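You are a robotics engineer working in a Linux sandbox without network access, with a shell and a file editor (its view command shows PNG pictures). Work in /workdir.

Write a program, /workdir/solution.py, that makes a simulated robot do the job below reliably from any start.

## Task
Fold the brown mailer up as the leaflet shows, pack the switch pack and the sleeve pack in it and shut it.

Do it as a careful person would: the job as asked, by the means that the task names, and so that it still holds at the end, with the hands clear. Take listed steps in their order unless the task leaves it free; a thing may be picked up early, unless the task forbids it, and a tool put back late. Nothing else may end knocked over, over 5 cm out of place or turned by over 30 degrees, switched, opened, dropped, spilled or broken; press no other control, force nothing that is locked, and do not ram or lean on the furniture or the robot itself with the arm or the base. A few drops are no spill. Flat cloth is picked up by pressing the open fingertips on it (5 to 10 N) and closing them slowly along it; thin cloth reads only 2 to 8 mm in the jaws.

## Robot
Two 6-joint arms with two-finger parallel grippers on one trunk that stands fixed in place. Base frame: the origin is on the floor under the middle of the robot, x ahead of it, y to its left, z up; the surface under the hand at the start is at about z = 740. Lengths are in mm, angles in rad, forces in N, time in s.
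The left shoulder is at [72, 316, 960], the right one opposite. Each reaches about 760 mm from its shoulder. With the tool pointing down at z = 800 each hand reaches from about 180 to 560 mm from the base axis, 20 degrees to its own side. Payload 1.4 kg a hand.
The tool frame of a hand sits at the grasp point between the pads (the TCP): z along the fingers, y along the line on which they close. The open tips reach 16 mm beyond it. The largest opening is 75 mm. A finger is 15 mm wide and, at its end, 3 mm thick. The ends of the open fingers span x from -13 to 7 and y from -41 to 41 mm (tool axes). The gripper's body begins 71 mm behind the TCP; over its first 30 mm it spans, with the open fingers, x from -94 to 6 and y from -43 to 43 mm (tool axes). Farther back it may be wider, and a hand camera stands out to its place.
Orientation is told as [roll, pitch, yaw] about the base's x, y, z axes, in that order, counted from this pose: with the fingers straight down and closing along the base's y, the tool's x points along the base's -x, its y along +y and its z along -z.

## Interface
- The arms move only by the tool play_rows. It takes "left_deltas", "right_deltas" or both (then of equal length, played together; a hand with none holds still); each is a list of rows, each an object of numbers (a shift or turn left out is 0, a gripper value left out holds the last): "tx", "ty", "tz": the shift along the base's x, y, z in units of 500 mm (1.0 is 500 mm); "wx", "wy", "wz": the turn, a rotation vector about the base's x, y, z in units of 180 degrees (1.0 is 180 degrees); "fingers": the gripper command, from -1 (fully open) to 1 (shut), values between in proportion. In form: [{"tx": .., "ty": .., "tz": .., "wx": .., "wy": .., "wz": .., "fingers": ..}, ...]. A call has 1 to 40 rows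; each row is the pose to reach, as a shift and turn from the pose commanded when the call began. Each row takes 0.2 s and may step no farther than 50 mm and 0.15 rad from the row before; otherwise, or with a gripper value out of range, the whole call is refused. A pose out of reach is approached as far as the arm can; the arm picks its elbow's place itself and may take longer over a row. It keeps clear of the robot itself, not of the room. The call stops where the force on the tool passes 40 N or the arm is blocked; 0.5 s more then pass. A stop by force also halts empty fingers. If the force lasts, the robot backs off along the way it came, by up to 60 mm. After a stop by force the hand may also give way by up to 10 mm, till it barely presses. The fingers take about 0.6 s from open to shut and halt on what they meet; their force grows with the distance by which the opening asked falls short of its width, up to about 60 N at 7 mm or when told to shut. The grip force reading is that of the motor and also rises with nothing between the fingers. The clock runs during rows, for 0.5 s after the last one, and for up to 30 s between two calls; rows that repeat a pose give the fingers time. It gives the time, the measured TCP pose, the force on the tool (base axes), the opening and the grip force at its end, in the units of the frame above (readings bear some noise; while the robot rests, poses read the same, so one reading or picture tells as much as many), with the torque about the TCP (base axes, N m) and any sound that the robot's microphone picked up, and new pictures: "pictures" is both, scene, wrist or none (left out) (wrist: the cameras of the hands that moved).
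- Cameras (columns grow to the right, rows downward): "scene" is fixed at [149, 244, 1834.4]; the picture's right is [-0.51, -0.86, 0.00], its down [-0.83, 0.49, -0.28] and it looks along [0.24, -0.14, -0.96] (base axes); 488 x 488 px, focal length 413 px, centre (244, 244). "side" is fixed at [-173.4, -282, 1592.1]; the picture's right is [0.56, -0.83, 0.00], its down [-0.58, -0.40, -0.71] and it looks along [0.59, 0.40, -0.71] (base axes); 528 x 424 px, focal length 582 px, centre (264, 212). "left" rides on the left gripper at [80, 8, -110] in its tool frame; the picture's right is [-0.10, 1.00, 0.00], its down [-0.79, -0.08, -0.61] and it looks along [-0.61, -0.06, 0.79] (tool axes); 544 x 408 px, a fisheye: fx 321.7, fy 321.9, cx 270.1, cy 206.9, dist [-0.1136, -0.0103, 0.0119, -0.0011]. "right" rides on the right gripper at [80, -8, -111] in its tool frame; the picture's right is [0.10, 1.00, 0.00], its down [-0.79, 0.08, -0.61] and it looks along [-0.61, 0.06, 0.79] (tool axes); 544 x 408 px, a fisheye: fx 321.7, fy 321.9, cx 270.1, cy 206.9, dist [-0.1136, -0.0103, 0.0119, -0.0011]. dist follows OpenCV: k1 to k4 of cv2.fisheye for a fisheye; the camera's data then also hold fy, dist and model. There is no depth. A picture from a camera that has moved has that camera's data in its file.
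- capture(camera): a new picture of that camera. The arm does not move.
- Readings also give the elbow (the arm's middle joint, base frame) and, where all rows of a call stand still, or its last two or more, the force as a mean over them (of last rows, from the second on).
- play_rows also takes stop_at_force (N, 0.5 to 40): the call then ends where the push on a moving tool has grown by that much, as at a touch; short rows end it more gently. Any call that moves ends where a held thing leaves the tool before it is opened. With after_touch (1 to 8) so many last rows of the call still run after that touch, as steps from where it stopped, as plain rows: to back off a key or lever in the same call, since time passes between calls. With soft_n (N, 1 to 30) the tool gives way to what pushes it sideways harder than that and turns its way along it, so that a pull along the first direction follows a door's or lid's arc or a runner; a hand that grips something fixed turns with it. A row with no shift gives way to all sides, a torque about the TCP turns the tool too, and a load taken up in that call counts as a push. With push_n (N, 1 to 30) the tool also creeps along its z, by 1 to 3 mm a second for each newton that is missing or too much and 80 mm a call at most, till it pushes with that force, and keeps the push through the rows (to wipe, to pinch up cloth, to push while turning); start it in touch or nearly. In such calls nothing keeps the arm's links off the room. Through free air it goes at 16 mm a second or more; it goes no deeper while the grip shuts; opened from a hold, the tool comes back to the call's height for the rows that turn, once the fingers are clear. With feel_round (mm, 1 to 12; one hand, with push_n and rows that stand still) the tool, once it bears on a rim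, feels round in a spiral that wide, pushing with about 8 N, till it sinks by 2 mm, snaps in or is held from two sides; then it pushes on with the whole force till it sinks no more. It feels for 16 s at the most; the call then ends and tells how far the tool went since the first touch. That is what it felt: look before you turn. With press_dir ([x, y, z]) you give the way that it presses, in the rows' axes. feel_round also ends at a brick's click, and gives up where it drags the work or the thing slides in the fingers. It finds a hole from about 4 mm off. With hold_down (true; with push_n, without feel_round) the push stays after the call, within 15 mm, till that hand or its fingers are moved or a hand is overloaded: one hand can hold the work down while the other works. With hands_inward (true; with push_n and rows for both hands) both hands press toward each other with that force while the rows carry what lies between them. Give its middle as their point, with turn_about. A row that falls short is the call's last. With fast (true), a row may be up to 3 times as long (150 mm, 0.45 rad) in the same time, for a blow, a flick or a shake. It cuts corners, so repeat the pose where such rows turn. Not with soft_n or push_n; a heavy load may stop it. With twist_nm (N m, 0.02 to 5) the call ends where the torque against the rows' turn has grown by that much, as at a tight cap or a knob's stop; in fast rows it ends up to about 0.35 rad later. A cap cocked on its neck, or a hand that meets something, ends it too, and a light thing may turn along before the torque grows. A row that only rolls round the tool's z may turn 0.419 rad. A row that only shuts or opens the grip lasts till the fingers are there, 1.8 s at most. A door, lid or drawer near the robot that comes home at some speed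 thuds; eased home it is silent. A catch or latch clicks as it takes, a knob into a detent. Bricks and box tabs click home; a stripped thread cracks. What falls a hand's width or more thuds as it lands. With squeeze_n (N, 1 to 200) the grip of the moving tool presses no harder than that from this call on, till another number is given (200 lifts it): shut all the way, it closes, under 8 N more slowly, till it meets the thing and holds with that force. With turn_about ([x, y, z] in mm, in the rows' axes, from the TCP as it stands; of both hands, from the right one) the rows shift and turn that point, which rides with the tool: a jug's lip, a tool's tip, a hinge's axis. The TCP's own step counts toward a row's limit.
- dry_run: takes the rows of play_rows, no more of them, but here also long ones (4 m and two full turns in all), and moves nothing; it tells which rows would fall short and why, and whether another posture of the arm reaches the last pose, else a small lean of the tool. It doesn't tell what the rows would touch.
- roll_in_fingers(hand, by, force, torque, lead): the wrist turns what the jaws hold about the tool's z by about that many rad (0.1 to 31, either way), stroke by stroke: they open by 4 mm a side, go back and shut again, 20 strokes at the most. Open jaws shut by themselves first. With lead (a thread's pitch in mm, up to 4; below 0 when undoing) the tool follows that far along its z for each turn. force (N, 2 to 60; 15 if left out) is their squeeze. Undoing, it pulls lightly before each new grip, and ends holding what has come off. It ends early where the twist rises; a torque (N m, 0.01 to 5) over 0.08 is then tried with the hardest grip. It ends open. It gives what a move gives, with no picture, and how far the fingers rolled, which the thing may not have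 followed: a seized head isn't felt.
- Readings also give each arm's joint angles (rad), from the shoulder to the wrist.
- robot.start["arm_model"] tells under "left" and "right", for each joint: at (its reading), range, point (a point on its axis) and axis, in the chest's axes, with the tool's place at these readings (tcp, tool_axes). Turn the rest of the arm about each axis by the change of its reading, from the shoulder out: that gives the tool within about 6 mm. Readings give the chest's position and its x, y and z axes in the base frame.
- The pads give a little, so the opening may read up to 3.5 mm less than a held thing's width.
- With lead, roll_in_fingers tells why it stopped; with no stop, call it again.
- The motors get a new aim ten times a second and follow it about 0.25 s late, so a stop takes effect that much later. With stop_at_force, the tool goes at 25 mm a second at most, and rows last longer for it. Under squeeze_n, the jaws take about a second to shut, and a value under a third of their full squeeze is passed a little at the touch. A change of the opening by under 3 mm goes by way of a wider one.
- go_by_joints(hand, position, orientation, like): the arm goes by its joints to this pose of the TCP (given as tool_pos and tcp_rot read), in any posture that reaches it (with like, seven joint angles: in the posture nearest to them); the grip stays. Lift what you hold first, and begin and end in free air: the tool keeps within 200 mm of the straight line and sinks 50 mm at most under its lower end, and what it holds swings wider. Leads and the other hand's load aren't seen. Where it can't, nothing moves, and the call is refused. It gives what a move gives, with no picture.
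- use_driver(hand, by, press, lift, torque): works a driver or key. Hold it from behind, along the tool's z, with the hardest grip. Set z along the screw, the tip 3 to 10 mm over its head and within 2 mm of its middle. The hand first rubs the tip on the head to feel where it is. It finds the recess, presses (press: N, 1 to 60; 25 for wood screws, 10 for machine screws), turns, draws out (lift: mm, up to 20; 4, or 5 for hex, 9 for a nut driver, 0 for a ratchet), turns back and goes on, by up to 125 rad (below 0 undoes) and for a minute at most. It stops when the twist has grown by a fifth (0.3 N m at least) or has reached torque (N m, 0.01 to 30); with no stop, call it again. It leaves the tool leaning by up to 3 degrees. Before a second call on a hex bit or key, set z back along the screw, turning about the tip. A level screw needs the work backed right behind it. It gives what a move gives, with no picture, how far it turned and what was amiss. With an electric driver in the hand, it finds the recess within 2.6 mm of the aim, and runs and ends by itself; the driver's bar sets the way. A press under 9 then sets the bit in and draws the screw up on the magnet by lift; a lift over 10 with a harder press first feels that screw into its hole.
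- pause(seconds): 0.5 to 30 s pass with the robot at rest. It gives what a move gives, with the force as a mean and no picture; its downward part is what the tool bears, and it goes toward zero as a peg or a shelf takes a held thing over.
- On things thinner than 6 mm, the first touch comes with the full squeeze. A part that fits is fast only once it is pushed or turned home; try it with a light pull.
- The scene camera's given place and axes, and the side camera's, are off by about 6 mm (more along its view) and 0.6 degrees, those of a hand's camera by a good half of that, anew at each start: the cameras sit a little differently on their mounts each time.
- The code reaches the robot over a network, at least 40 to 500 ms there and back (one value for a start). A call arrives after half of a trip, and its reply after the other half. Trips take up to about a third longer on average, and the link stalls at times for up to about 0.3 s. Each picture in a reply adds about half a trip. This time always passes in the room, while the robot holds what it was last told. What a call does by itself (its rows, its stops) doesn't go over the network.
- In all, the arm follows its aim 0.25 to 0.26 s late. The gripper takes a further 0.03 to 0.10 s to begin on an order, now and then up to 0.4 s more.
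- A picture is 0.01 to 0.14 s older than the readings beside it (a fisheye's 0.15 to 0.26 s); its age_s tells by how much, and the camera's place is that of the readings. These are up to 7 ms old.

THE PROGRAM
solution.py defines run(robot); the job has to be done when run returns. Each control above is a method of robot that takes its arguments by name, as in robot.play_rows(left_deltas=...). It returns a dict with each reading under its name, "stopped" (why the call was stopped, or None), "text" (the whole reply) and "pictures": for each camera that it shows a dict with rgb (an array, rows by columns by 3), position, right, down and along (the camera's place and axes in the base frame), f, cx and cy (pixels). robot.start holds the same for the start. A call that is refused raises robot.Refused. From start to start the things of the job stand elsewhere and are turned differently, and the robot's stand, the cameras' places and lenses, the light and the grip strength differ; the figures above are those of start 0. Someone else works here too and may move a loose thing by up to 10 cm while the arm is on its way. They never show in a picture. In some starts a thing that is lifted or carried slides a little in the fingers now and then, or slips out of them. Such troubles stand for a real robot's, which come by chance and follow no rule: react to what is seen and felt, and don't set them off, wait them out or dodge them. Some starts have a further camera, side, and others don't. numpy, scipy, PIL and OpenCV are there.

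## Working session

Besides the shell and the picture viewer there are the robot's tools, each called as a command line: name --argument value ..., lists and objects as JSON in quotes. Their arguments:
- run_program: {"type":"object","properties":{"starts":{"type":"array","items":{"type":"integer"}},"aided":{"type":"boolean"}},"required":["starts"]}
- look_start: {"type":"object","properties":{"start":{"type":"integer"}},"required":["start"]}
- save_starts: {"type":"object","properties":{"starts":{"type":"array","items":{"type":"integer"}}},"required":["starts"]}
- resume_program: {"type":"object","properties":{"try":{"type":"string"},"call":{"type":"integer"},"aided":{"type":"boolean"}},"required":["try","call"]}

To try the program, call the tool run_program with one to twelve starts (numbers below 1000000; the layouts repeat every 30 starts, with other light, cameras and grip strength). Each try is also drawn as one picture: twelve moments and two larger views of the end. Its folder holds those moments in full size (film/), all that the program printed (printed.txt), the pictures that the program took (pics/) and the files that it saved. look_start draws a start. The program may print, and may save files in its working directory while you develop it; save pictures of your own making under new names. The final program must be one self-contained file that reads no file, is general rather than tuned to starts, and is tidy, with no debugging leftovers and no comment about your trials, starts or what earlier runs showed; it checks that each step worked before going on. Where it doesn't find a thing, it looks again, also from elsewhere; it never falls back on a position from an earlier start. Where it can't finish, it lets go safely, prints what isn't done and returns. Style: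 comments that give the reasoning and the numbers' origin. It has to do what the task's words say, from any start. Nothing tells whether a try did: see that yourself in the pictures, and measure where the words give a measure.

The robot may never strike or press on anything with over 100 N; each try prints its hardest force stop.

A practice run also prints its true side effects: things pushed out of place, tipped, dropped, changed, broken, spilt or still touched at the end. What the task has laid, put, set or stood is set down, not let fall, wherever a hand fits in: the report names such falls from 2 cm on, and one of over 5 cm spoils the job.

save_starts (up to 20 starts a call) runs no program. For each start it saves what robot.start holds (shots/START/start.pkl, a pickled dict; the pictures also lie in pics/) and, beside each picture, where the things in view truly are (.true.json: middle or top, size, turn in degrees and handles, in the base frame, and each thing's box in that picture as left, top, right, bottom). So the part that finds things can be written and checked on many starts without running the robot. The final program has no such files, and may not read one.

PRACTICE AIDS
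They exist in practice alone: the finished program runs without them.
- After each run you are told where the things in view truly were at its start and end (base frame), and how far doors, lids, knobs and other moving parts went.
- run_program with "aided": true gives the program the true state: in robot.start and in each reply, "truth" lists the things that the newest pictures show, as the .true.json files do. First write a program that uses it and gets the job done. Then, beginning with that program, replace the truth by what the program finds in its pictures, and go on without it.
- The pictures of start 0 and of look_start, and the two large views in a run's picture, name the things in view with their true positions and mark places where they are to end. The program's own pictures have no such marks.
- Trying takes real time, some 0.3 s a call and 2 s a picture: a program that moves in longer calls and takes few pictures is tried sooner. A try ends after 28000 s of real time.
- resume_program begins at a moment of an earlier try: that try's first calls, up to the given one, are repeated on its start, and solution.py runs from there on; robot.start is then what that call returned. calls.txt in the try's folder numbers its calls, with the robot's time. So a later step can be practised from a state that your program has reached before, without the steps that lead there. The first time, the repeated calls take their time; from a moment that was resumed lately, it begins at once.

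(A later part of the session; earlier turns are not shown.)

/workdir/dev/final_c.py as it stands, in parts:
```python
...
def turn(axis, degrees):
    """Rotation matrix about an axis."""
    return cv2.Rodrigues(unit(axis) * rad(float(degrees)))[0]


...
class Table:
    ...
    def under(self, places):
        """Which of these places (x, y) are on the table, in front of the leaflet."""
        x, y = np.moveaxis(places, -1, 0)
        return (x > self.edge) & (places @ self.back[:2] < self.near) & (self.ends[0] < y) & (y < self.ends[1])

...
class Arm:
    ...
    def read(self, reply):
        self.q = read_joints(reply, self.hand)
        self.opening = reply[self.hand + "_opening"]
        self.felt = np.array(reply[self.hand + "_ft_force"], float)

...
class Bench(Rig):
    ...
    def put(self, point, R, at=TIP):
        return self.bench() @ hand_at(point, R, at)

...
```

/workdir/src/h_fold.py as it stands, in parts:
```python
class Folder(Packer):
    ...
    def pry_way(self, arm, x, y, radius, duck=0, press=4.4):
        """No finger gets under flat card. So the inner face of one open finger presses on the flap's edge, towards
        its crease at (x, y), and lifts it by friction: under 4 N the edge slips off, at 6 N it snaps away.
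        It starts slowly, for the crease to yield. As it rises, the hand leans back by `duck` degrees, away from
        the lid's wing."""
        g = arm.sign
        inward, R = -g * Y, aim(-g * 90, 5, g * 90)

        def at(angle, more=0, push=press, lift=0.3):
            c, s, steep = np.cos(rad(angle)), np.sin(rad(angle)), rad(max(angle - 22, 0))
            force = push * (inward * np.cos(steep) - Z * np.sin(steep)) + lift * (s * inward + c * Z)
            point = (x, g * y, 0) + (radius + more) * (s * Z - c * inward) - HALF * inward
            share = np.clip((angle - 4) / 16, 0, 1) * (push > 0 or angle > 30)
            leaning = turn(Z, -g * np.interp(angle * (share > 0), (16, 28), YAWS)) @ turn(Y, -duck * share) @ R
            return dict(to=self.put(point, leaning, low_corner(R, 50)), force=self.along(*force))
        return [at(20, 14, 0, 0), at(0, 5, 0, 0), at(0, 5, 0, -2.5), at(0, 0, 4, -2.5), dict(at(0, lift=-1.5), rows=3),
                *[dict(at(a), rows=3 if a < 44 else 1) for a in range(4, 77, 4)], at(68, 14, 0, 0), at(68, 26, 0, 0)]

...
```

```bash
cd /workdir; sed -n 300,540p src/h_fold.py; cat dev/prys.py; cat dev/t.sh dev/r.sh dev/mk.sh
```

```text
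    def tuck_pose(self, arm, angle, lid):
        return self.edge_grip(arm, self.world.panels(tuck=angle, lid=lid)["tuck"], 56, 252, 40, -1)

    def fold_tuck(self, arm):
        """Twist the tuck flap over. The lid is bent back meanwhile, which spares the wrist a quarter of the turn."""
        w, other = self.world, self.other(arm)

        def way():
            return [dict(to=self.tuck_pose(arm, a, -a / 4.4), force=self.along(min(a / 15, 4), 0, -2))
                    for a in np.linspace(w["tuck"], 115, 12)]

        def grip():
            return self.tuck_pose(arm, w["tuck"], w["lid"])
        if w["tuck"] > 45:
            return
        self.bring((395, 0, -12), poses_of(arm, [grip() @ pose(None, -45 * Z), *way()[::-2]]) + self.side_hold(other),
                   [self.card(lid=-15)], by=other)
        self.watch(arm)
        self.hold_side(other, 12)
        self.see(3)
        self.approach(arm, "tuck flap", grip, 34, (0, 0, -48))
        self.move(arm, grip(), speed=50)
        self.pinch(arm)
        self.unsure = ("tuck",)
        self.move(arm, *way())
        self.wait(self.CREEP)
        self.move(arm, *[self.tuck_pose(arm, *angles) for angles in ((95, -15), (80, -8), (62, -3))], speed=60)
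        w.expect(tuck=(60, 7), lid=(-3, 4))
        self.watch(arm)
        self.see(2, ("tuck",))
        if w["tuck"] <= 45:
            raise Trouble(f"the tuck flap stays at {w['tuck']:.0f} degrees")

    def fold_wing(self, arm):
        """A wing has to stay at 87 degrees or so, else it lands on the side wall."""
        w, other, name = self.world, self.other(arm), "wing" + arm.tag
        self.bring((408, 0, 0), poses_of(arm, self.sweep_way(arm, name)[0][::3]) + self.side_hold(other), by=other)
        self.watch(arm)
        self.hold_side(other)
        self.see(3)
        for _ in range(2):
            self.sweep(arm, name, self.CREEP)
            self.watch(arm)
            self.see(2, (name,))
            if w[name] > 84:
                return
        if w[name] < 78:
            raise Trouble(f"the wing stays at {w[name]:.0f} degrees")

    # The lid

    def ridge_stop(self, arm, angle, force=0.0):
        """A shut finger laid across the ridge between the lid and the tuck flap, its tip 22 mm beyond it."""
        g, tilt = arm.sign, np.interp(angle, (0, 22), (38, 58))
        ridge = apply(inv(self.bench()) @ self.world.panels(lid=angle, back=91)["lid"], (-g * 4, 227, -2))
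        point = ridge + turn(Y, -max(tilt, angle)) @ (-22 * Z) + turn(Y, -tilt) @ (4 * X)
        R = turn(Y, -tilt) @ aim(-g * 90, 18)
        return dict(to=self.put(point, R, TIP + 4 * X), force=self.along(-force / 5 * (angle < 40), 0, -force))

    def crease_lid(self, arm):
        """Bend the lid over from its ridge; the push is straight down, so the box needs no holding.
        It goes as far as the tuck flap lets it before that lands on the front wall."""
        w = self.world

        def way():
            first = w["lid"] + w["back"] - 91
            return [self.ridge_stop(arm, first)] + [self.ridge_stop(arm, a, min(5, 1 + a / 5))
                                                    for a in (5, 15, 25, 35, 45, 55, 65, 73, 80) if a > first]
        if w["lid"] > 40:
            return
        self.bring((408, 0, 0), poses_of(arm, way()) + self.closing_poses(arm), by=self.other(arm))
        self.watch(self.other(arm), arm)
        self.see(3)
        self.approach(arm, "lid", lambda: way()[0]["to"], 0, way()[0]["to"][:3, :3].T @ self.along(12, 0, 14))
        self.unsure = ("lid",)
        self.move(arm, *way(), speed=40)
        self.wait(self.CREEP)
        self.move(arm, *[self.ridge_stop(arm, *stop) for stop in ((72, 3), (62, 1), (50, 0), (40, 0))], speed=60)
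        w.expect(lid=(49, 8), back=(91, 1))
        w.loosen(tuck=6)
        self.watch(arm)
        self.see(6, ("lid",))
        if w["lid"] <= 40:
            raise Trouble(f"the lid stays at {w['lid']:.0f} degrees")

    def wedge_stop(self, arm, lid, tuck, on, opening=None, tilt=None, force=(0, 0)):
        """The open hand astride the ridge, one finger at the lid and one at the tuck flap. The finger `on` that
        panel touches it; with no opening and tilt given, both touch."""
        g, F = arm.sign, self.world.panels(lid=lid, tuck=tuck)
        points = {name: apply(inv(self.bench()) @ F[name], (-g * 8, v, -2))
                  for name, v in (("lid", 189), ("tuck", 263.5))}
        span = points["lid"] - points["tuck"]
        opening = min(np.linalg.norm(span), 75) if opening is None else opening
        R = turn(Y, -(deg(np.arctan2(span[2], span[0])) if tilt is None else tilt)) @ aim(-g * 90, 36)
        side = np.sign(R[0, 1]) * (1 if on == "lid" else -1)
        return dict(to=self.put(points[on], R, TIP + (4, side * opening / 2, 0)), open=opening,
                    force=self.along(force[0], 0, force[1]))

    def closing_way(self, arm):
        """One finger bends the tuck flap under till it lies on the wings. The jaws then keep it there and take the
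        lid down till the flap's edge is behind the front wall. Last, the other finger presses the lid home."""
        lid, tuck, at = self.world["lid"], self.world["tuck"], functools.partial(self.wedge_stop, arm)
        lid = max(lid, 45)
        return ([at(lid, tuck - 25, "tuck", 60, 45)]
                + [at(lid - a / 15, tuck + a, "tuck", 60, 45, (a / 26, 0)) for a in np.linspace(0, 118 - tuck, 7)],
                [at(lid - 2, 116, "tuck", 52, force=(2.1, 0)), dict(at(lid - 1, 114, "tuck", force=(1.9, 0)), rows=4),
                 at(60, 114, "tuck", force=(1.7, -1)), at(69, 114, "tuck", force=(1.2, -2))],
                [at(70, 100, "lid", 52, 18, (0, -2)), at(76, 100, "lid", 56, 8, (0, -3))],
                [at(84, 100, "lid", 56, -6, (0, -7)), at(92, 100, "lid", 56, -10, (0, -12))])

    def backstop_pose(self, arm, gap=0, height=0):
        """An open hand set on the table so that one finger stands just behind the back wall, past its middle.
        The arms come close there, so with each new try it stays farther to its own side."""
        return self.press_pose((110 + gap, arm.sign * (12 * self.tries - 26), height), aim(-arm.sign * 90, 42), 56)

    def closing_poses(self, arm):
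        other = self.other(arm)
        return (poses_of(arm, [part[k] for part in self.closing_way(arm) for k in (0, -1)])
                + poses_of(other, [self.backstop_pose(other, 34, 20)]))

    def tuck_in(self, arm):
        other = self.other(arm)
        self.watch(arm, opening=60)
        self.approach(other, "backstop", lambda: self.backstop_pose(other, 15, 20), 56, (0, 0, 0))
        other.way_out = 56, other.goal[:3, :3].T @ self.along(15, other.sign * 40, 25)
        self.move(other, self.backstop_pose(other, 7, 7), speed=50)
        self.settle(other)
        self.move(other, self.backstop_pose(other, 0, 5), self.backstop_pose(other), dict(force=-7 * Z), speed=30)
        *ways, press = self.closing_way(arm)
        self.approach(arm, "lid", lambda: ways[0][0]["to"], 60, (0, 0, 0))
        arm.way_out = 60, press[-1]["to"][2, :3] * 70
        self.settle(arm, within=2)
        for stops in ways:
            self.move(arm, *stops, speed=40)
        self.world.expect(lid=(82, 5), tuck=(97, 5))
        self.rest(other)

    def shut_lid(self, arm):
        w, self.unsure = self.world, ("closure",)
        if w["lid"] < 72 or w["tuck"] < 75:
            self.tuck_in(arm)
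        else:
            self.approach(arm, "lid", lambda: self.closing_way(arm)[-1][0]["to"], 56, (-24, 0, -32))
        self.move(arm, *self.closing_way(arm)[-1], speed=40)
        self.wait(self.CREEP)
        w.expect(lid=(90, 4), tuck=(89, 3))
        self.watch(arm, self.other(arm))
        self.see(6, self.unsure, ("scene", *HANDS))
        if w["lid"] > 72:       # the last few degrees show only from the side
            self.watch(arm, self.other(arm), level=True)
            self.see(lid=(89, 5), tuck=(91, 2))
        if w["lid"] + w["back"] < 176 or w["tuck"] < 80:
            raise Trouble(f"the lid stays at {w['lid']:.0f} degrees and its flap at {w['tuck']:.0f}")

    # Steps and their failure

    def attempt(self, what, step, *args):
        """Do a step. Each step starts from what is seen and raises Trouble unless it sees or feels that it worked."""
        for tries in range(4):
            self.tries = tries
            try:
                if tries:
                    self.recover()
                self.unsure = ()
                if self.measured == len(self.arms):
                    self.mind_packs()
                return step(*args)
            except Exception as trouble:    # also a refused call, or a plan that can't be computed from what is seen
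                print(f"{what}: {trouble}")
        raise Trouble(what)

    def with_both(self, action):
        """Each arm does this, the one that holds the box down last. If the first is hemmed in, it waits its turn."""
        first, second = sorted(self.arms.values(), key=lambda arm: np.linalg.norm(arm.force))
        try:
            action(first)
        except Trouble:
            action(second)
            action(first)
        else:
            action(second)

    def recover(self):
        """Let go, stand back and look at everything anew."""
        self.with_both(self.release)
        if self.measured < len(self.arms):
            return
        self.with_both(self.watch)
        self.world.loosen(**{name: 5 for name in ("front", "back", "lid") if self.world[name] > 20})
        self.see(8, doubt=self.unsure)

    def steps(self):
        """The job in the leaflet's order. A wall's wished place is where the wrist has most room for its twist.
        The right wrist can lift the front wall off the table but not bend it fully, so the left one takes over."""
        L, R = self.left, self.right
        return [("find the things", self.survey),
                *[(f"measure the {arm.hand} arm", self.calibrate, arm) for arm in (L, R)],
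                *[(f"lay the {name} aside", self.lay_aside, name) for name in PACKS],
                ("fold the back wall", self.fold_wall, L, "back", (400, 30, 35), 152),
                ("lift the front wall", self.fold_wall, R, "front", (430, 15, 18), 105),
                ("fold the front wall", self.fold_wall, L, "front", (428, 4, 7), 151),
                *[(f"fold the {arm.hand} {wall} ear", self.fold_ear, arm, wall, x)
                  for arm, x in ((L, 414), (R, 400)) for wall in ("back", "front")],
                *[(f"fold the {arm.hand} side wall", self.fold_side, arm) for arm in (R, L)],
                ("pack the switch pack", self.pack, "switch pack", 3),
                ("pack the sleeve pack", self.pack, "sleeve pack", 21),
                ("fold the tuck flap", self.fold_tuck, L),
                *[(f"fold the {arm.hand} wing", self.fold_wing, arm) for arm in (L, R)],
                ("crease the lid", self.crease_lid, L),
                ("shut the lid", self.shut_lid, L)]

    def work(self):
        steps = self.steps()
        try:
            while steps:
                self.attempt(*steps[0])
                steps.pop(0)
            print("The mailer is folded, packed and shut.")
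        except Trouble:
            print("Not done:", "; ".join(step[0] for step in steps))
        for action in (self.release, self.rest):
            try:
                self.with_both(action)
            except Exception as trouble:
                print(f"clear the hands: {trouble}")


def run(robot):
    Folder(robot).work()
import glob,re,collections,numpy as np,sys
np.set_printoptions(precision=1,suppress=True,linewidth=200)
R=[]
for d in sorted(sum((glob.glob('/workdir/runs/%s*/'%p) for p in sys.argv[1:]),[])):
    try: t=open(d+'report.txt').read(); J=open(d+'joints.txt').read().split('\n')
    except: continue
    for blk in t.split('== ')[1:]:
        k=int(blk.split()[0])
        if k not in (12,13): continue
        L=[l for l in blk.split('\n') if 'see:pry' in l]
        for i,(a,b) in enumerate(zip(L[::2],L[1::2])):
            n=int(a.split()[0])+1; j=[l for l in J if l.startswith('%3d '%n)]
            if not j: continue
            f={p.split()[0]:np.array(p.split()[1:],float) for p in j[0].split('|')[1:]}
            m=re.search(r'top[LR]=(-?\d+)',b); g=1 if k==12 else -1
            pa,pb=[np.array(x.split('|')[1].split()[0].split(','),float) for x in (a,b)]
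            R.append((k,i,int(m[1]) if m else 0,f['F']*(1,g,1),f['felt']*(1,g,1),f['miss']*(1,g,1),(pb-pa)*(1,g,g),d.split('start')[1][:-1]))
for k in (12,13):
    for i in range(4):
        for ok in (0,1):
            S=[r for r in R if r[0]==k and r[1]==i and (r[2]>10)==ok]
            if S: print(k,i,ok,len(S),'F',np.mean([r[3] for r in S],0),'felt',np.mean([r[4] for r in S],0),np.std([r[4] for r in S],0),'miss',np.mean([r[5] for r in S],0),np.std([r[5] for r in S],0),'shift',np.mean([r[6] for r in S],0),sorted(r[2] for r in S)[::4])
if len(sys.argv)==3:
  for k in (12,13): print(k,' '.join('%d:%.0f/%d'%(r[1],r[5][1],r[2]) for r in sorted(R,key=lambda r:r[5][1]) if r[0]==k))
#!/bin/bash
# troubles of a batch
cd /workdir; for d in runs/$1*/; do grep '^!!\|MOVED\|FAIL' $d/report.txt | grep -v 'heard: click\|The mailer is folded' | sed "s|^|${d:9:-1} |; s/(the readings.*//; s/; the commanded.*//" | cut -c1-170; done
#!/bin/bash
# r.sh RUN [first step] [last step]
sed -n "/^== ${2:-0} /,/^== $(( ${3:-98} + 1 )) /p" /workdir/runs/$1*/report.txt | sed -E 's/fear/f/g; s/bear/b/g; s/outer/o/g; s/inner/i/g; s/ top([LR])/ t\1/g; s/wing([LR])/w\1/g; s/see:(fold_)?//; s/ t[0-9]+ / /; s/ +\|//' | cut -c1-200
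#!/bin/bash
cd /workdir; cat src/*.py dev/dbg.py "$@" > solution.py; python3 -m py_compile solution.py
```

```bash
cd /workdir; python3 - <<'E'
p='src/h_fold.py'; s=open(p).read()
old=s[s.index('        It starts slowly, for the crease to yield.'):s.index('        g = arm.sign\n        inward, R')]
new='''        It starts slowly, for the crease to yield. On a stiff crease the hand leans back by `duck` degrees as it
        rises: the tip's other corner then dips below the edge, and a turn of a few degrees hooks it under."""
'''
s=s.replace(old,new)
old=s[s.index('            share = np.clip((angle - 4) / 16'):s.index('            return dict(to=self.put(point, leaning')]
new='''            lifted = angle if push or angle > 30 else 0
            lean, yaw = np.interp(lifted, (4, 20), (0, duck)), np.interp(lifted, (16, 28), (duck, -duck)) / 5.5
            leaning = turn(Z, -g * yaw) @ turn(Y, -lean) @ R
'''
s=s.replace(old,new)
open(p,'w').write(s)
E
sed -n 11,30p src/h_fold.py; bash dev/mk.sh
```

```text
    def pry_way(self, arm, x, y, radius, duck=0, press=4.4):
        """No finger gets under flat card. So the inner face of one open finger presses on the flap's edge, towards
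        its crease at (x, y), and lifts it by friction: under 4 N the edge slips off, at 6 N it snaps away.
        It starts slowly, for the crease to yield. On a stiff crease the hand leans back by `duck` degrees as it
        rises: the tip's other corner then dips below the edge, and a turn of a few degrees hooks it under."""
        g = arm.sign
        inward, R = -g * Y, aim(-g * 90, 5, g * 90)

        def at(angle, more=0, push=press, lift=0.3):
            c, s, steep = np.cos(rad(angle)), np.sin(rad(angle)), rad(max(angle - 22, 0))
            force = push * (inward * np.cos(steep) - Z * np.sin(steep)) + lift * (s * inward + c * Z)
            point = (x, g * y, 0) + (radius + more) * (s * Z - c * inward) - HALF * inward
            lifted = angle if push or angle > 30 else 0
            lean, yaw = np.interp(lifted, (4, 20), (0, duck)), np.interp(lifted, (16, 28), (duck, -duck)) / 5.5
            leaning = turn(Z, -g * yaw) @ turn(Y, -lean) @ R
            return dict(to=self.put(point, leaning, low_corner(R, 50)), force=self.along(*force))
        return [at(20, 14, 0, 0), at(0, 5, 0, 0), at(0, 5, 0, -2.5), at(0, 0, 4, -2.5), dict(at(0, lift=-1.5), rows=3),
                *[dict(at(a), rows=3 if a < 44 else 1) for a in range(4, 77, 4)], at(68, 14, 0, 0), at(68, 26, 0, 0)]

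    def pry(self, arm, name, crease, least):
```

run_program --starts '[168,169,170,171,172,173,174,175,176,177,178,179]' --aided true

```text
start 168: the program ran to its end; ended at 1358 s after 529 calls; force stops 0; side effects: none; picture: runs/121_start168/film.png
truly, at the start (base frame, mm): brown mailer middle [418.0, -23.0, 741.0], turned -71.0 degrees; switch pack middle [401.0, -322.0, 749.0], turned 151.0 degrees; brown mailer inside top [422.0, -22.0, 743.0], turned -71.0 degrees; sleeve pack middle [480.0, 284.0, 748.0], turned -64.0 degrees; brown mailer left inner wall middle [357.0, 158.0, 741.0], turned to 0.0 degrees (shut 90.0, open 0.0); brown mailer left wall top middle [368.0, 126.0, 741.0], turned to 0.0 degrees (shut 90.0, open 0.0); brown mailer left outer wall middle [378.0, 94.0, 741.0], turned to -0.0 degrees (shut 90.0, open 0.0); brown mailer left back ear middle [462.0, 113.0, 741.0], turned to 0.0 degrees (shut 90.0, open 0.0); brown mailer left front ear middle [300.0, 58.0, 741.0], turned to -0.0 degrees (shut 90.0, open 0.0); brown mailer left lid wing middle [549.0, 131.0, 741.0], turned to 0.0 degrees (shut 90.0, open 0.0); brown mailer back wall middle [500.0, 4.0, 741.0], turned to -0.0 degrees (shut 90.0, open 0.0); brown mailer front wall middle [336.0, -51.0, 741.0], turned to 0.0 degrees (shut 90.0, open 0.0); brown mailer lid middle [581.0, 31.0, 741.0], turned to -0.0 degrees (shut 90.0, open 0.0); rusty switch middle [410.0, -700.0, 744.0], turned -85.0 degrees; scrap tray middle [505.0, -590.0, 754.0], turned -90.0 degrees; brown mailer tuck flap middle [659.0, 57.0, 741.0], turned to -0.0 degrees (shut 90.0, open 0.0)
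truly, at the end (base frame, mm): brown mailer middle [431.0, -7.0, 741.0], turned -96.0 degrees; scrap tray middle [505.0, -590.0, 754.0], turned -90.0 degrees; brown mailer right wall top middle [421.0, -97.0, 803.0], turned to 87.8 degrees (shut 90.0, open 0.0); rusty switch middle [410.0, -700.0, 744.0], turned -85.0 degrees; brown mailer right front ear middle [388.0, -93.0, 772.0], turned to 89.5 degrees (shut 90.0, open 0.0); brown mailer right outer wall middle [421.0, -100.0, 772.0], turned to 89.5 degrees (shut 90.0, open 0.0); brown mailer right inner wall middle [422.0, -93.0, 773.0], turned to 91.5 degrees (shut 90.0, open 0.0); brown mailer left wall top middle [441.0, 82.0, 803.0], turned to 86.2 degrees (shut 90.0, open 0.0); brown mailer right lid wing middle [423.0, -88.0, 778.0], turned to 91.4 degrees (shut 90.0, open 0.0); brown mailer left outer wall middle [442.0, 86.0, 772.0], turned to 89.5 degrees (shut 90.0, open 0.0); brown mailer left inner wall middle [441.0, 79.0, 773.0], turned to 93.1 degrees (shut 90.0, open 0.0); switch lead middle [555.0, -687.0, 742.0]; brown mailer front wall middle [373.0, -1.0, 772.0], turned to 85.9 degrees (shut 90.0, open 0.0); brown mailer lid middle [432.0, -7.0, 800.0], turned to 91.4 degrees (shut 90.0, open 0.0); brown mailer tuck flap middle [378.0, -1.0, 771.0], turned to 88.1 degrees (shut 90.0, open 0.0)
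truly, parts that move: brown mailer left inner wall turns from 90 (shut) to 0 (open) degrees: 0 at the start, 0 to 109.4 on the way, 93.1 at the end; brown mailer left wall top turns from 90 (shut) to 0 (open) degrees: 0 at the start, -0.8 to 98.4 on the way, 86.2 at the end; brown mailer left outer wall turns from 90 (shut) to 0 (open) degrees: -0 at the start, -0.1 to 90.1 on the way, 89.5 at the end; brown mailer left back ear turns from 90 (shut) to 0 (open) degrees: 0 at the start, -23.2 to 147.5 on the way, 89.5 at the end; brown mailer left front ear turns from 90 (shut) to 0 (open) degrees: -0 at the start, -24.8 to 156.8 on the way, 89.5 at the end; brown mailer left lid wing turns from 90 (shut) to 0 (open) degrees: 0 at the start, -39 to 151.3 on the way, 90.3 at the end; brown mailer back wall turns from 90 (shut) to 0 (open) degrees: -0 at the start, -0.1 to 147.3 on the way, 91 at the end; brown mailer front wall turns from 90 (shut) to 0 (open) degrees: 0 at the start, 0 to 148 on the way, 85.9 at the end
The mailer is folded, packed and shut.

start 169: the program ran to its end; ended at 1218 s after 511 calls; force stops 0; side effects: none; picture: runs/121_start169/film.png
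truly, at the start (base frame, mm): brown mailer middle [545.0, 37.0, 742.0], turned 54.0 degrees; switch pack middle [554.0, -392.0, 749.0], turned -56.0 degrees; brown mailer inside top [542.0, 39.0, 743.0], turned 54.0 degrees; sleeve pack middle [435.0, 346.0, 748.0], turned 82.0 degrees; brown mailer left inner wall middle [433.0, -118.0, 742.0], turned to -0.0 degrees (shut 90.0, open 0.0); brown mailer tuck flap middle [340.0, 186.0, 741.0], turned to 0.0 degrees (shut 90.0, open 0.0); brown mailer left lid wing middle [344.0, 54.0, 742.0], turned to -0.0 degrees (shut 90.0, open 0.0); brown mailer left wall top middle [453.0, -91.0, 742.0], turned to -0.0 degrees (shut 90.0, open 0.0); brown mailer lid middle [406.0, 138.0, 742.0], turned to 0.0 degrees (shut 90.0, open 0.0); brown mailer left back ear middle [409.0, -6.0, 742.0], turned to -0.0 degrees (shut 90.0, open 0.0); brown mailer left outer wall middle [473.0, -64.0, 742.0], turned to -0.0 degrees (shut 90.0, open 0.0); brown mailer back wall middle [475.0, 88.0, 742.0], turned to -0.0 degrees (shut 90.0, open 0.0); brown mailer right lid wing middle [466.0, 223.0, 742.0], turned to -0.0 degrees (shut 90.0, open 0.0); brown mailer left front ear middle [547.0, -107.0, 742.0], turned to -0.0 degrees (shut 90.0, open 0.0); brown mailer right back ear middle [543.0, 180.0, 742.0], turned to -0.0 degrees (shut 90.0, open 0.0); brown mailer front wall middle [616.0, -14.0, 742.0], turned to -0.0 degrees (shut 90.0, open 0.0)
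truly, at the end (base frame, mm): brown mailer middle [411.0, 1.0, 741.0], turned -90.0 degrees; scrap tray middle [505.0, -590.0, 754.0], turned -90.0 degrees; brown mailer left wall top middle [411.0, 92.0, 803.0], turned to 88.6 degrees (shut 90.0, open 0.0); brown mailer right wall top middle [412.0, -89.0, 803.0], turned to 88.6 degrees (shut 90.0, open 0.0); rusty switch middle [410.0, -700.0, 744.0], turned -85.0 degrees; brown mailer left outer wall middle [411.0, 95.0, 772.0], turned to 89.5 degrees (shut 90.0, open 0.0); brown mailer right outer wall middle [412.0, -92.0, 772.0], turned to 89.5 degrees (shut 90.0, open 0.0); brown mailer left inner wall middle [411.0, 88.0, 773.0], turned to 90.8 degrees (shut 90.0, open 0.0); brown mailer right inner wall middle [412.0, -85.0, 773.0], turned to 90.7 degrees (shut 90.0, open 0.0); switch lead middle [555.0, -687.0, 742.0]; brown mailer front wall middle [354.0, 1.0, 772.0], turned to 89.1 degrees (shut 90.0, open 0.0); brown mailer tuck flap middle [358.0, 1.0, 771.0], turned to 88.2 degrees (shut 90.0, open 0.0); brown mailer lid middle [412.0, 1.0, 800.0], turned to 91.3 degrees (shut 90.0, open 0.0)
truly, parts that move: brown mailer left inner wall turns from 90 (shut) to 0 (open) degrees: -0 at the start, -0 to 111.7 on the way, 90.8 at the end; brown mailer tuck flap turns from 90 (shut) to 0 (open) degrees: 0 at the start, -0.1 to 115.3 on the way, 88.2 at the end; brown mailer left lid wing turns from 90 (shut) to 0 (open) degrees: -0 at the start, -39.4 to 153.1 on the way, 91 at the end; brown mailer left wall top turns from 90 (shut) to 0 (open) degrees: -0 at the start, -0.9 to 98.4 on the way, 88.6 at the end; brown mailer lid turns from 90 (shut) to 0 (open) degrees: 0 at the start, -21.1 to 91.3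 on the way, 91.3 at the end; brown mailer left back ear turns from 90 (shut) to 0 (open) degrees: -0 at the start, -23.3 to 151.3 on the way, 89.5 at the end; brown mailer left outer wall turns from 90 (shut) to 0 (open) degrees: -0 at the start, -0 to 90.4 on the way, 89.5 at the end; brown mailer back wall turns from 90 (shut) to 0 (open) degrees: -0 at the start, -0.1 to 147.5 on the way, 91.1 at the end
The mailer is folded, packed and shut.

start 170: the program ran to its end; ended at 1232 s after 538 calls; force stops 0; side effects: none; picture: runs/121_start170/film.png
truly, at the start (base frame, mm): brown mailer middle [412.0, -38.0, 742.0], turned -31.0 degrees; switch pack middle [489.0, -235.0, 749.0], turned -5.0 degrees; brown mailer inside top [414.0, -35.0, 743.0], turned -31.0 degrees; sleeve pack middle [613.0, 317.0, 748.0], turned 130.0 degrees; rusty switch middle [410.0, -650.0, 744.0], turned -85.0 degrees; scrap tray middle [505.0, -540.0, 754.0], turned -90.0 degrees; switch lead middle [555.0, -637.0, 742.0]; brown mailer right front ear middle [465.0, -171.0, 742.0], turned to -0.0 degrees (shut 90.0, open 0.0); brown mailer left lid wing middle [412.0, 164.0, 742.0], turned to 0.0 degrees (shut 90.0, open 0.0); bright switch middle [550.0, -675.0, 744.0], turned -96.0 degrees; brown mailer front wall middle [367.0, -112.0, 742.0], turned to -0.0 degrees (shut 90.0, open 0.0)
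truly, at the end (base frame, mm): brown mailer middle [404.0, 10.0, 741.0], turned -90.0 degrees; scrap tray middle [505.0, -540.0, 754.0], turned -90.0 degrees; rusty switch middle [410.0, -650.0, 744.0], turned -85.0 degrees; brown mailer left wall top middle [403.0, 101.0, 803.0], turned to 89.8 degrees (shut 90.0, open 0.0); brown mailer left outer wall middle [403.0, 104.0, 772.0], turned to 89.5 degrees (shut 90.0, open 0.0); brown mailer right wall top middle [404.0, -80.0, 803.0], turned to 84.0 degrees (shut 90.0, open 0.0); brown mailer right front ear middle [371.0, -80.0, 772.0], turned to 89.5 degrees (shut 90.0, open 0.0); brown mailer left inner wall middle [403.0, 97.0, 773.0], turned to 89.5 degrees (shut 90.0, open 0.0); brown mailer right outer wall middle [404.0, -83.0, 772.0], turned to 89.6 degrees (shut 90.0, open 0.0); brown mailer right inner wall middle [404.0, -76.0, 773.0], turned to 95.2 degrees (shut 90.0, open 0.0); switch lead middle [555.0, -637.0, 742.0]; bright switch middle [550.0, -675.0, 744.0], turned -96.0 degrees; brown mailer front wall middle [345.0, 10.0, 772.0], turned to 86.3 degrees (shut 90.0, open 0.0); brown mailer tuck flap middle [350.0, 10.0, 771.0], turned to 88.3 degrees (shut 90.0, open 0.0); brown mailer lid middle [404.0, 10.0, 800.0], turned to 91.2 degrees (shut 90.0, open 0.0)
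truly, parts that move: brown mailer right front ear turns from 90 (shut) to 0 (open) degrees: -0 at the start, -27.9 to 160.3 on the way, 89.5 at the end; brown mailer left lid wing turns from 90 (shut) to 0 (open) degrees: 0 at the start, -35.5 to 152.7 on the way, 90.7 at the end; brown mailer front wall turns from 90 (shut) to 0 (open) degrees: -0 at the start, -0 to 147.6 on the way, 86.3 at the end; brown mailer left back ear turns from 90 (shut) to 0 (open) degrees: -0 at the start, -21.7 to 146.1 on the way, 89.5 at the end; brown mailer left outer wall turns from 90 (shut) to 0 (open) degrees: -0.1 at the start, -0.2 to 90.3 on the way, 89.5 at the end; brown mailer back wall turns from 90 (shut) to 0 (open) degrees: -0.1 at the start, -0.1 to 147 on the way, 91.2 at the end; brown mailer left wall top turns from 90 (shut) to 0 (open) degrees: -0 at the start, -0.9 to 98.4 on the way, 89.8 at the end; brown mailer left inner wall turns from 90 (shut) to 0 (open) degrees: -0 at the start, -0.1 to 110.8 on the way, 89.5 at the end
The mailer is folded, packed and shut.

start 171: the program ran to its end; ended at 1172 s after 519 calls; force stops 0; side effects: none; picture: runs/121_start171/film.png
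truly, at the start (base frame, mm): brown mailer middle [490.0, -59.0, 741.0], turned -108.0 degrees; switch pack middle [483.0, -373.0, 749.0], turned -85.0 degrees; brown mailer inside top [494.0, -61.0, 743.0], turned -108.0 degrees; sleeve pack middle [468.0, 338.0, 748.0], turned -67.0 degrees; brown mailer left front ear middle [445.0, 77.0, 741.0], turned to -0.0 degrees (shut 90.0, open 0.0); brown mailer front wall middle [408.0, -32.0, 741.0], turned to 0.0 degrees (shut 90.0, open 0.0); brown mailer right front ear middle [372.0, -141.0, 741.0], turned to -0.0 degrees (shut 90.0, open 0.0); brown mailer right wall top middle [440.0, -209.0, 741.0], turned to 0.0 degrees (shut 90.0, open 0.0); brown mailer right inner wall middle [429.0, -241.0, 741.0], turned to 0.0 degrees (shut 90.0, open 0.0); brown mailer right outer wall middle [451.0, -177.0, 741.0], turned to -0.0 degrees (shut 90.0, open 0.0); brown mailer left outer wall middle [529.0, 58.0, 741.0], turned to -0.0 degrees (shut 90.0, open 0.0); brown mailer left wall top middle [540.0, 90.0, 741.0], turned to 0.0 degrees (shut 90.0, open 0.0); brown mailer left inner wall middle [550.0, 122.0, 741.0], turned to 0.0 degrees (shut 90.0, open 0.0); brown mailer right back ear middle [535.0, -196.0, 741.0], turned to 0.0 degrees (shut 90.0, open 0.0); brown mailer left back ear middle [607.0, 22.0, 741.0], turned to 0.0 degrees (shut 90.0, open 0.0); brown mailer back wall middle [572.0, -87.0, 741.0], turned to -0.0 degrees (shut 90.0, open 0.0)
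truly, at the end (base frame, mm): brown mailer middle [425.0, 0.0, 741.0], turned -91.0 degrees; brown mailer left wall top middle [427.0, 91.0, 803.0], turned to 89.7 degrees (shut 90.0, open 0.0); scrap tray middle [555.0, -590.0, 754.0], turned -90.0 degrees; brown mailer right wall top middle [423.0, -90.0, 803.0], turned to 86.8 degrees (shut 90.0, open 0.0); brown mailer left outer wall middle [427.0, 94.0, 772.0], turned to 89.5 degrees (shut 90.0, open 0.0); brown mailer right outer wall middle [423.0, -93.0, 772.0], turned to 89.6 degrees (shut 90.0, open 0.0); brown mailer left inner wall middle [427.0, 87.0, 773.0], turned to 89.6 degrees (shut 90.0, open 0.0); rusty switch middle [460.0, -700.0, 744.0], turned -85.0 degrees; brown mailer right inner wall middle [423.0, -86.0, 773.0], turned to 92.5 degrees (shut 90.0, open 0.0); brown mailer right lid wing middle [423.0, -82.0, 778.0], turned to 90.0 degrees (shut 90.0, open 0.0); brown mailer front wall middle [368.0, 2.0, 772.0], turned to 89.1 degrees (shut 90.0, open 0.0); brown mailer tuck flap middle [371.0, 2.0, 771.0], turned to 88.4 degrees (shut 90.0, open 0.0); brown mailer lid middle [425.0, 0.0, 800.0], turned to 91.2 degrees (shut 90.0, open 0.0)
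truly, parts that move: brown mailer left front ear turns from 90 (shut) to 0 (open) degrees: -0 at the start, -24.1 to 154.9 on the way, 89.5 at the end; brown mailer front wall turns from 90 (shut) to 0 (open) degrees: 0 at the start, 0 to 147.6 on the way, 89.1 at the end; brown mailer right front ear turns from 90 (shut) to 0 (open) degrees: -0 at the start, -27.9 to 156.7 on the way, 89.5 at the end; brown mailer right wall top turns from 90 (shut) to 0 (open) degrees: 0 at the start, -0.9 to 98.4 on the way, 86.8 at the end; brown mailer right inner wall turns from 90 (shut) to 0 (open) degrees: 0 at the start, 0 to 107.9 on the way, 92.5 at the end; brown mailer right outer wall turns from 90 (shut) to 0 (open) degrees: -0 at the start, -6.9 to 90.2 on the way, 89.6 at the end; brown mailer left outer wall turns from 90 (shut) to 0 (open) degrees: -0 at the start, -0.6 to 90 on the way, 89.5 at the end; brown mailer left wall top turns from 90 (shut) to 0 (open) degrees: 0 at the start, -1 to 98.3 on the way, 89.7 at the end
The mailer is folded, packed and shut.

start 172: the program ran to its end; ended at 1217 s after 519 calls; force stops 0; side effects: none; picture: runs/121_start172/film.png
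truly, at the start (base frame, mm): brown mailer middle [402.0, 77.0, 741.0], turned -117.0 degrees; switch pack middle [409.0, -253.0, 749.0], turned -41.0 degrees; brown mailer inside top [405.0, 75.0, 743.0], turned -117.0 degrees; sleeve pack middle [383.0, 360.0, 748.0], turned 119.0 degrees; brown mailer right inner wall middle [315.0, -93.0, 741.0], turned to 0.0 degrees (shut 90.0, open 0.0); brown mailer right wall top middle [330.0, -64.0, 741.0], turned to 0.0 degrees (shut 90.0, open 0.0); brown mailer front wall middle [324.0, 116.0, 741.0], turned to 0.0 degrees (shut 90.0, open 0.0); brown mailer right front ear middle [273.0, 14.0, 741.0], turned to -0.0 degrees (shut 90.0, open 0.0); brown mailer right outer wall middle [345.0, -34.0, 741.0], turned to -0.0 degrees (shut 90.0, open 0.0); brown mailer left front ear middle [378.0, 218.0, 741.0], turned to -0.0 degrees (shut 90.0, open 0.0); brown mailer right back ear middle [426.0, -64.0, 741.0], turned to 0.0 degrees (shut 90.0, open 0.0); brown mailer left outer wall middle [458.0, 187.0, 741.0], turned to -0.0 degrees (shut 90.0, open 0.0); brown mailer left wall top middle [473.0, 217.0, 741.0], turned to 0.0 degrees (shut 90.0, open 0.0); brown mailer left inner wall middle [489.0, 247.0, 741.0], turned to 0.0 degrees (shut 90.0, open 0.0); brown mailer back wall middle [479.0, 37.0, 741.0], turned to -0.0 degrees (shut 90.0, open 0.0); brown mailer right lid wing middle [508.0, -95.0, 741.0], turned to 0.0 degrees (shut 90.0, open 0.0)
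truly, at the end (base frame, mm): brown mailer middle [407.0, 8.0, 741.0], turned -90.0 degrees; scrap tray middle [455.0, -540.0, 754.0], turned -90.0 degrees; rusty switch middle [360.0, -650.0, 744.0], turned -85.0 degrees; brown mailer left wall top middle [408.0, 98.0, 803.0], turned to 85.1 degrees (shut 90.0, open 0.0); brown mailer left outer wall middle [408.0, 101.0, 772.0], turned to 89.6 degrees (shut 90.0, open 0.0); brown mailer right wall top middle [407.0, -82.0, 803.0], turned to 90.2 degrees (shut 90.0, open 0.0); switch lead middle [505.0, -637.0, 742.0]; brown mailer left inner wall middle [408.0, 94.0, 773.0], turned to 94.2 degrees (shut 90.0, open 0.0); brown mailer right outer wall middle [407.0, -86.0, 772.0], turned to 89.5 degrees (shut 90.0, open 0.0); brown mailer right inner wall middle [407.0, -79.0, 772.0], turned to 89.1 degrees (shut 90.0, open 0.0); brown mailer right lid wing middle [408.0, -74.0, 778.0], turned to 91.5 degrees (shut 90.0, open 0.0); bright switch middle [500.0, -675.0, 744.0], turned -96.0 degrees; brown mailer front wall middle [350.0, 8.0, 772.0], turned to 89.1 degrees (shut 90.0, open 0.0); brown mailer tuck flap middle [353.0, 8.0, 771.0], turned to 88.2 degrees (shut 90.0, open 0.0); brown mailer lid middle [408.0, 8.0, 800.0], turned to 91.4 degrees (shut 90.0, open 0.0)
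truly, parts that move: brown mailer right inner wall turns from 90 (shut) to 0 (open) degrees: 0 at the start, -0.3 to 111.2 on the way, 89.1 at the end; brown mailer right wall top turns from 90 (shut) to 0 (open) degrees: 0 at the start, -0.9 to 98.3 on the way, 90.2 at the end; brown mailer front wall turns from 90 (shut) to 0 (open) degrees: 0 at the start, -0.1 to 148.1 on the way, 89.1 at the end; brown mailer right front ear turns from 90 (shut) to 0 (open) degrees: -0 at the start, -29.1 to 154.1 on the way, 89.5 at the end; brown mailer right outer wall turns from 90 (shut) to 0 (open) degrees: -0 at the start, -8.6 to 90.1 on the way, 89.5 at the end; brown mailer left front ear turns from 90 (shut) to 0 (open) degrees: -0 at the start, -24.6 to 157.3 on the way, 89.5 at the end; brown mailer right back ear turns from 90 (shut) to 0 (open) degrees: 0 at the start, -26 to 145.7 on the way, 89.5 at the end; brown mailer left outer wall turns from 90 (shut) to 0 (open) degrees: -0 at the start, -0.2 to 90.4 on the way, 89.6 at the end
The mailer is folded, packed and shut.

start 173: the program ran to its end; ended at 1193 s after 521 calls; force stops 0; side effects: none; picture: runs/121_start173/film.png
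truly, at the start (base frame, mm): brown mailer middle [432.0, 86.0, 741.0], turned -97.0 degrees; switch pack middle [485.0, -244.0, 749.0], turned -151.0 degrees; brown mailer inside top [436.0, 85.0, 743.0], turned -97.0 degrees; sleeve pack middle [484.0, 394.0, 748.0], turned 137.0 degrees; brown mailer right front ear middle [333.0, -18.0, 741.0], turned to -0.0 degrees (shut 90.0, open 0.0); brown mailer right wall top middle [413.0, -71.0, 741.0], turned to 0.0 degrees (shut 90.0, open 0.0); brown mailer right inner wall middle [409.0, -104.0, 741.0], turned to 0.0 degrees (shut 90.0, open 0.0); brown mailer right outer wall middle [417.0, -37.0, 741.0], turned to -0.0 degrees (shut 90.0, open 0.0); brown mailer front wall middle [346.0, 96.0, 741.0], turned to 0.0 degrees (shut 90.0, open 0.0); brown mailer right back ear middle [503.0, -39.0, 741.0], turned to 0.0 degrees (shut 90.0, open 0.0); brown mailer left front ear middle [361.0, 210.0, 741.0], turned to -0.0 degrees (shut 90.0, open 0.0); brown mailer back wall middle [519.0, 75.0, 741.0], turned to -0.0 degrees (shut 90.0, open 0.0); brown mailer left inner wall middle [455.0, 276.0, 741.0], turned to 0.0 degrees (shut 90.0, open 0.0); brown mailer left outer wall middle [447.0, 209.0, 741.0], turned to -0.0 degrees (shut 90.0, open 0.0); brown mailer right lid wing middle [591.0, -39.0, 741.0], turned to 0.0 degrees (shut 90.0, open 0.0); brown mailer left wall top middle [451.0, 243.0, 741.0], turned to 0.0 degrees (shut 90.0, open 0.0)
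truly, at the end (base frame, mm): brown mailer middle [412.0, 4.0, 741.0], turned -91.0 degrees; scrap tray middle [505.0, -540.0, 754.0], turned -90.0 degrees; rusty switch middle [410.0, -650.0, 744.0], turned -85.0 degrees; brown mailer left wall top middle [413.0, 94.0, 803.0], turned to 88.2 degrees (shut 90.0, open 0.0); brown mailer left outer wall middle [413.0, 97.0, 772.0], turned to 89.5 degrees (shut 90.0, open 0.0); brown mailer right wall top middle [411.0, -86.0, 803.0], turned to 87.4 degrees (shut 90.0, open 0.0); brown mailer left inner wall middle [413.0, 90.0, 773.0], turned to 91.1 degrees (shut 90.0, open 0.0); brown mailer right front ear middle [378.0, -86.0, 772.0], turned to 89.5 degrees (shut 90.0, open 0.0); brown mailer right outer wall middle [411.0, -90.0, 772.0], turned to 89.5 degrees (shut 90.0, open 0.0); brown mailer right inner wall middle [411.0, -83.0, 773.0], turned to 91.9 degrees (shut 90.0, open 0.0); brown mailer right lid wing middle [412.0, -77.0, 778.0], turned to 92.2 degrees (shut 90.0, open 0.0); switch lead middle [555.0, -637.0, 742.0]; brown mailer front wall middle [354.0, 4.0, 772.0], turned to 86.9 degrees (shut 90.0, open 0.0); brown mailer tuck flap middle [358.0, 4.0, 771.0], turned to 88.2 degrees (shut 90.0, open 0.0); brown mailer lid middle [413.0, 4.0, 800.0], turned to 91.3 degrees (shut 90.0, open 0.0)
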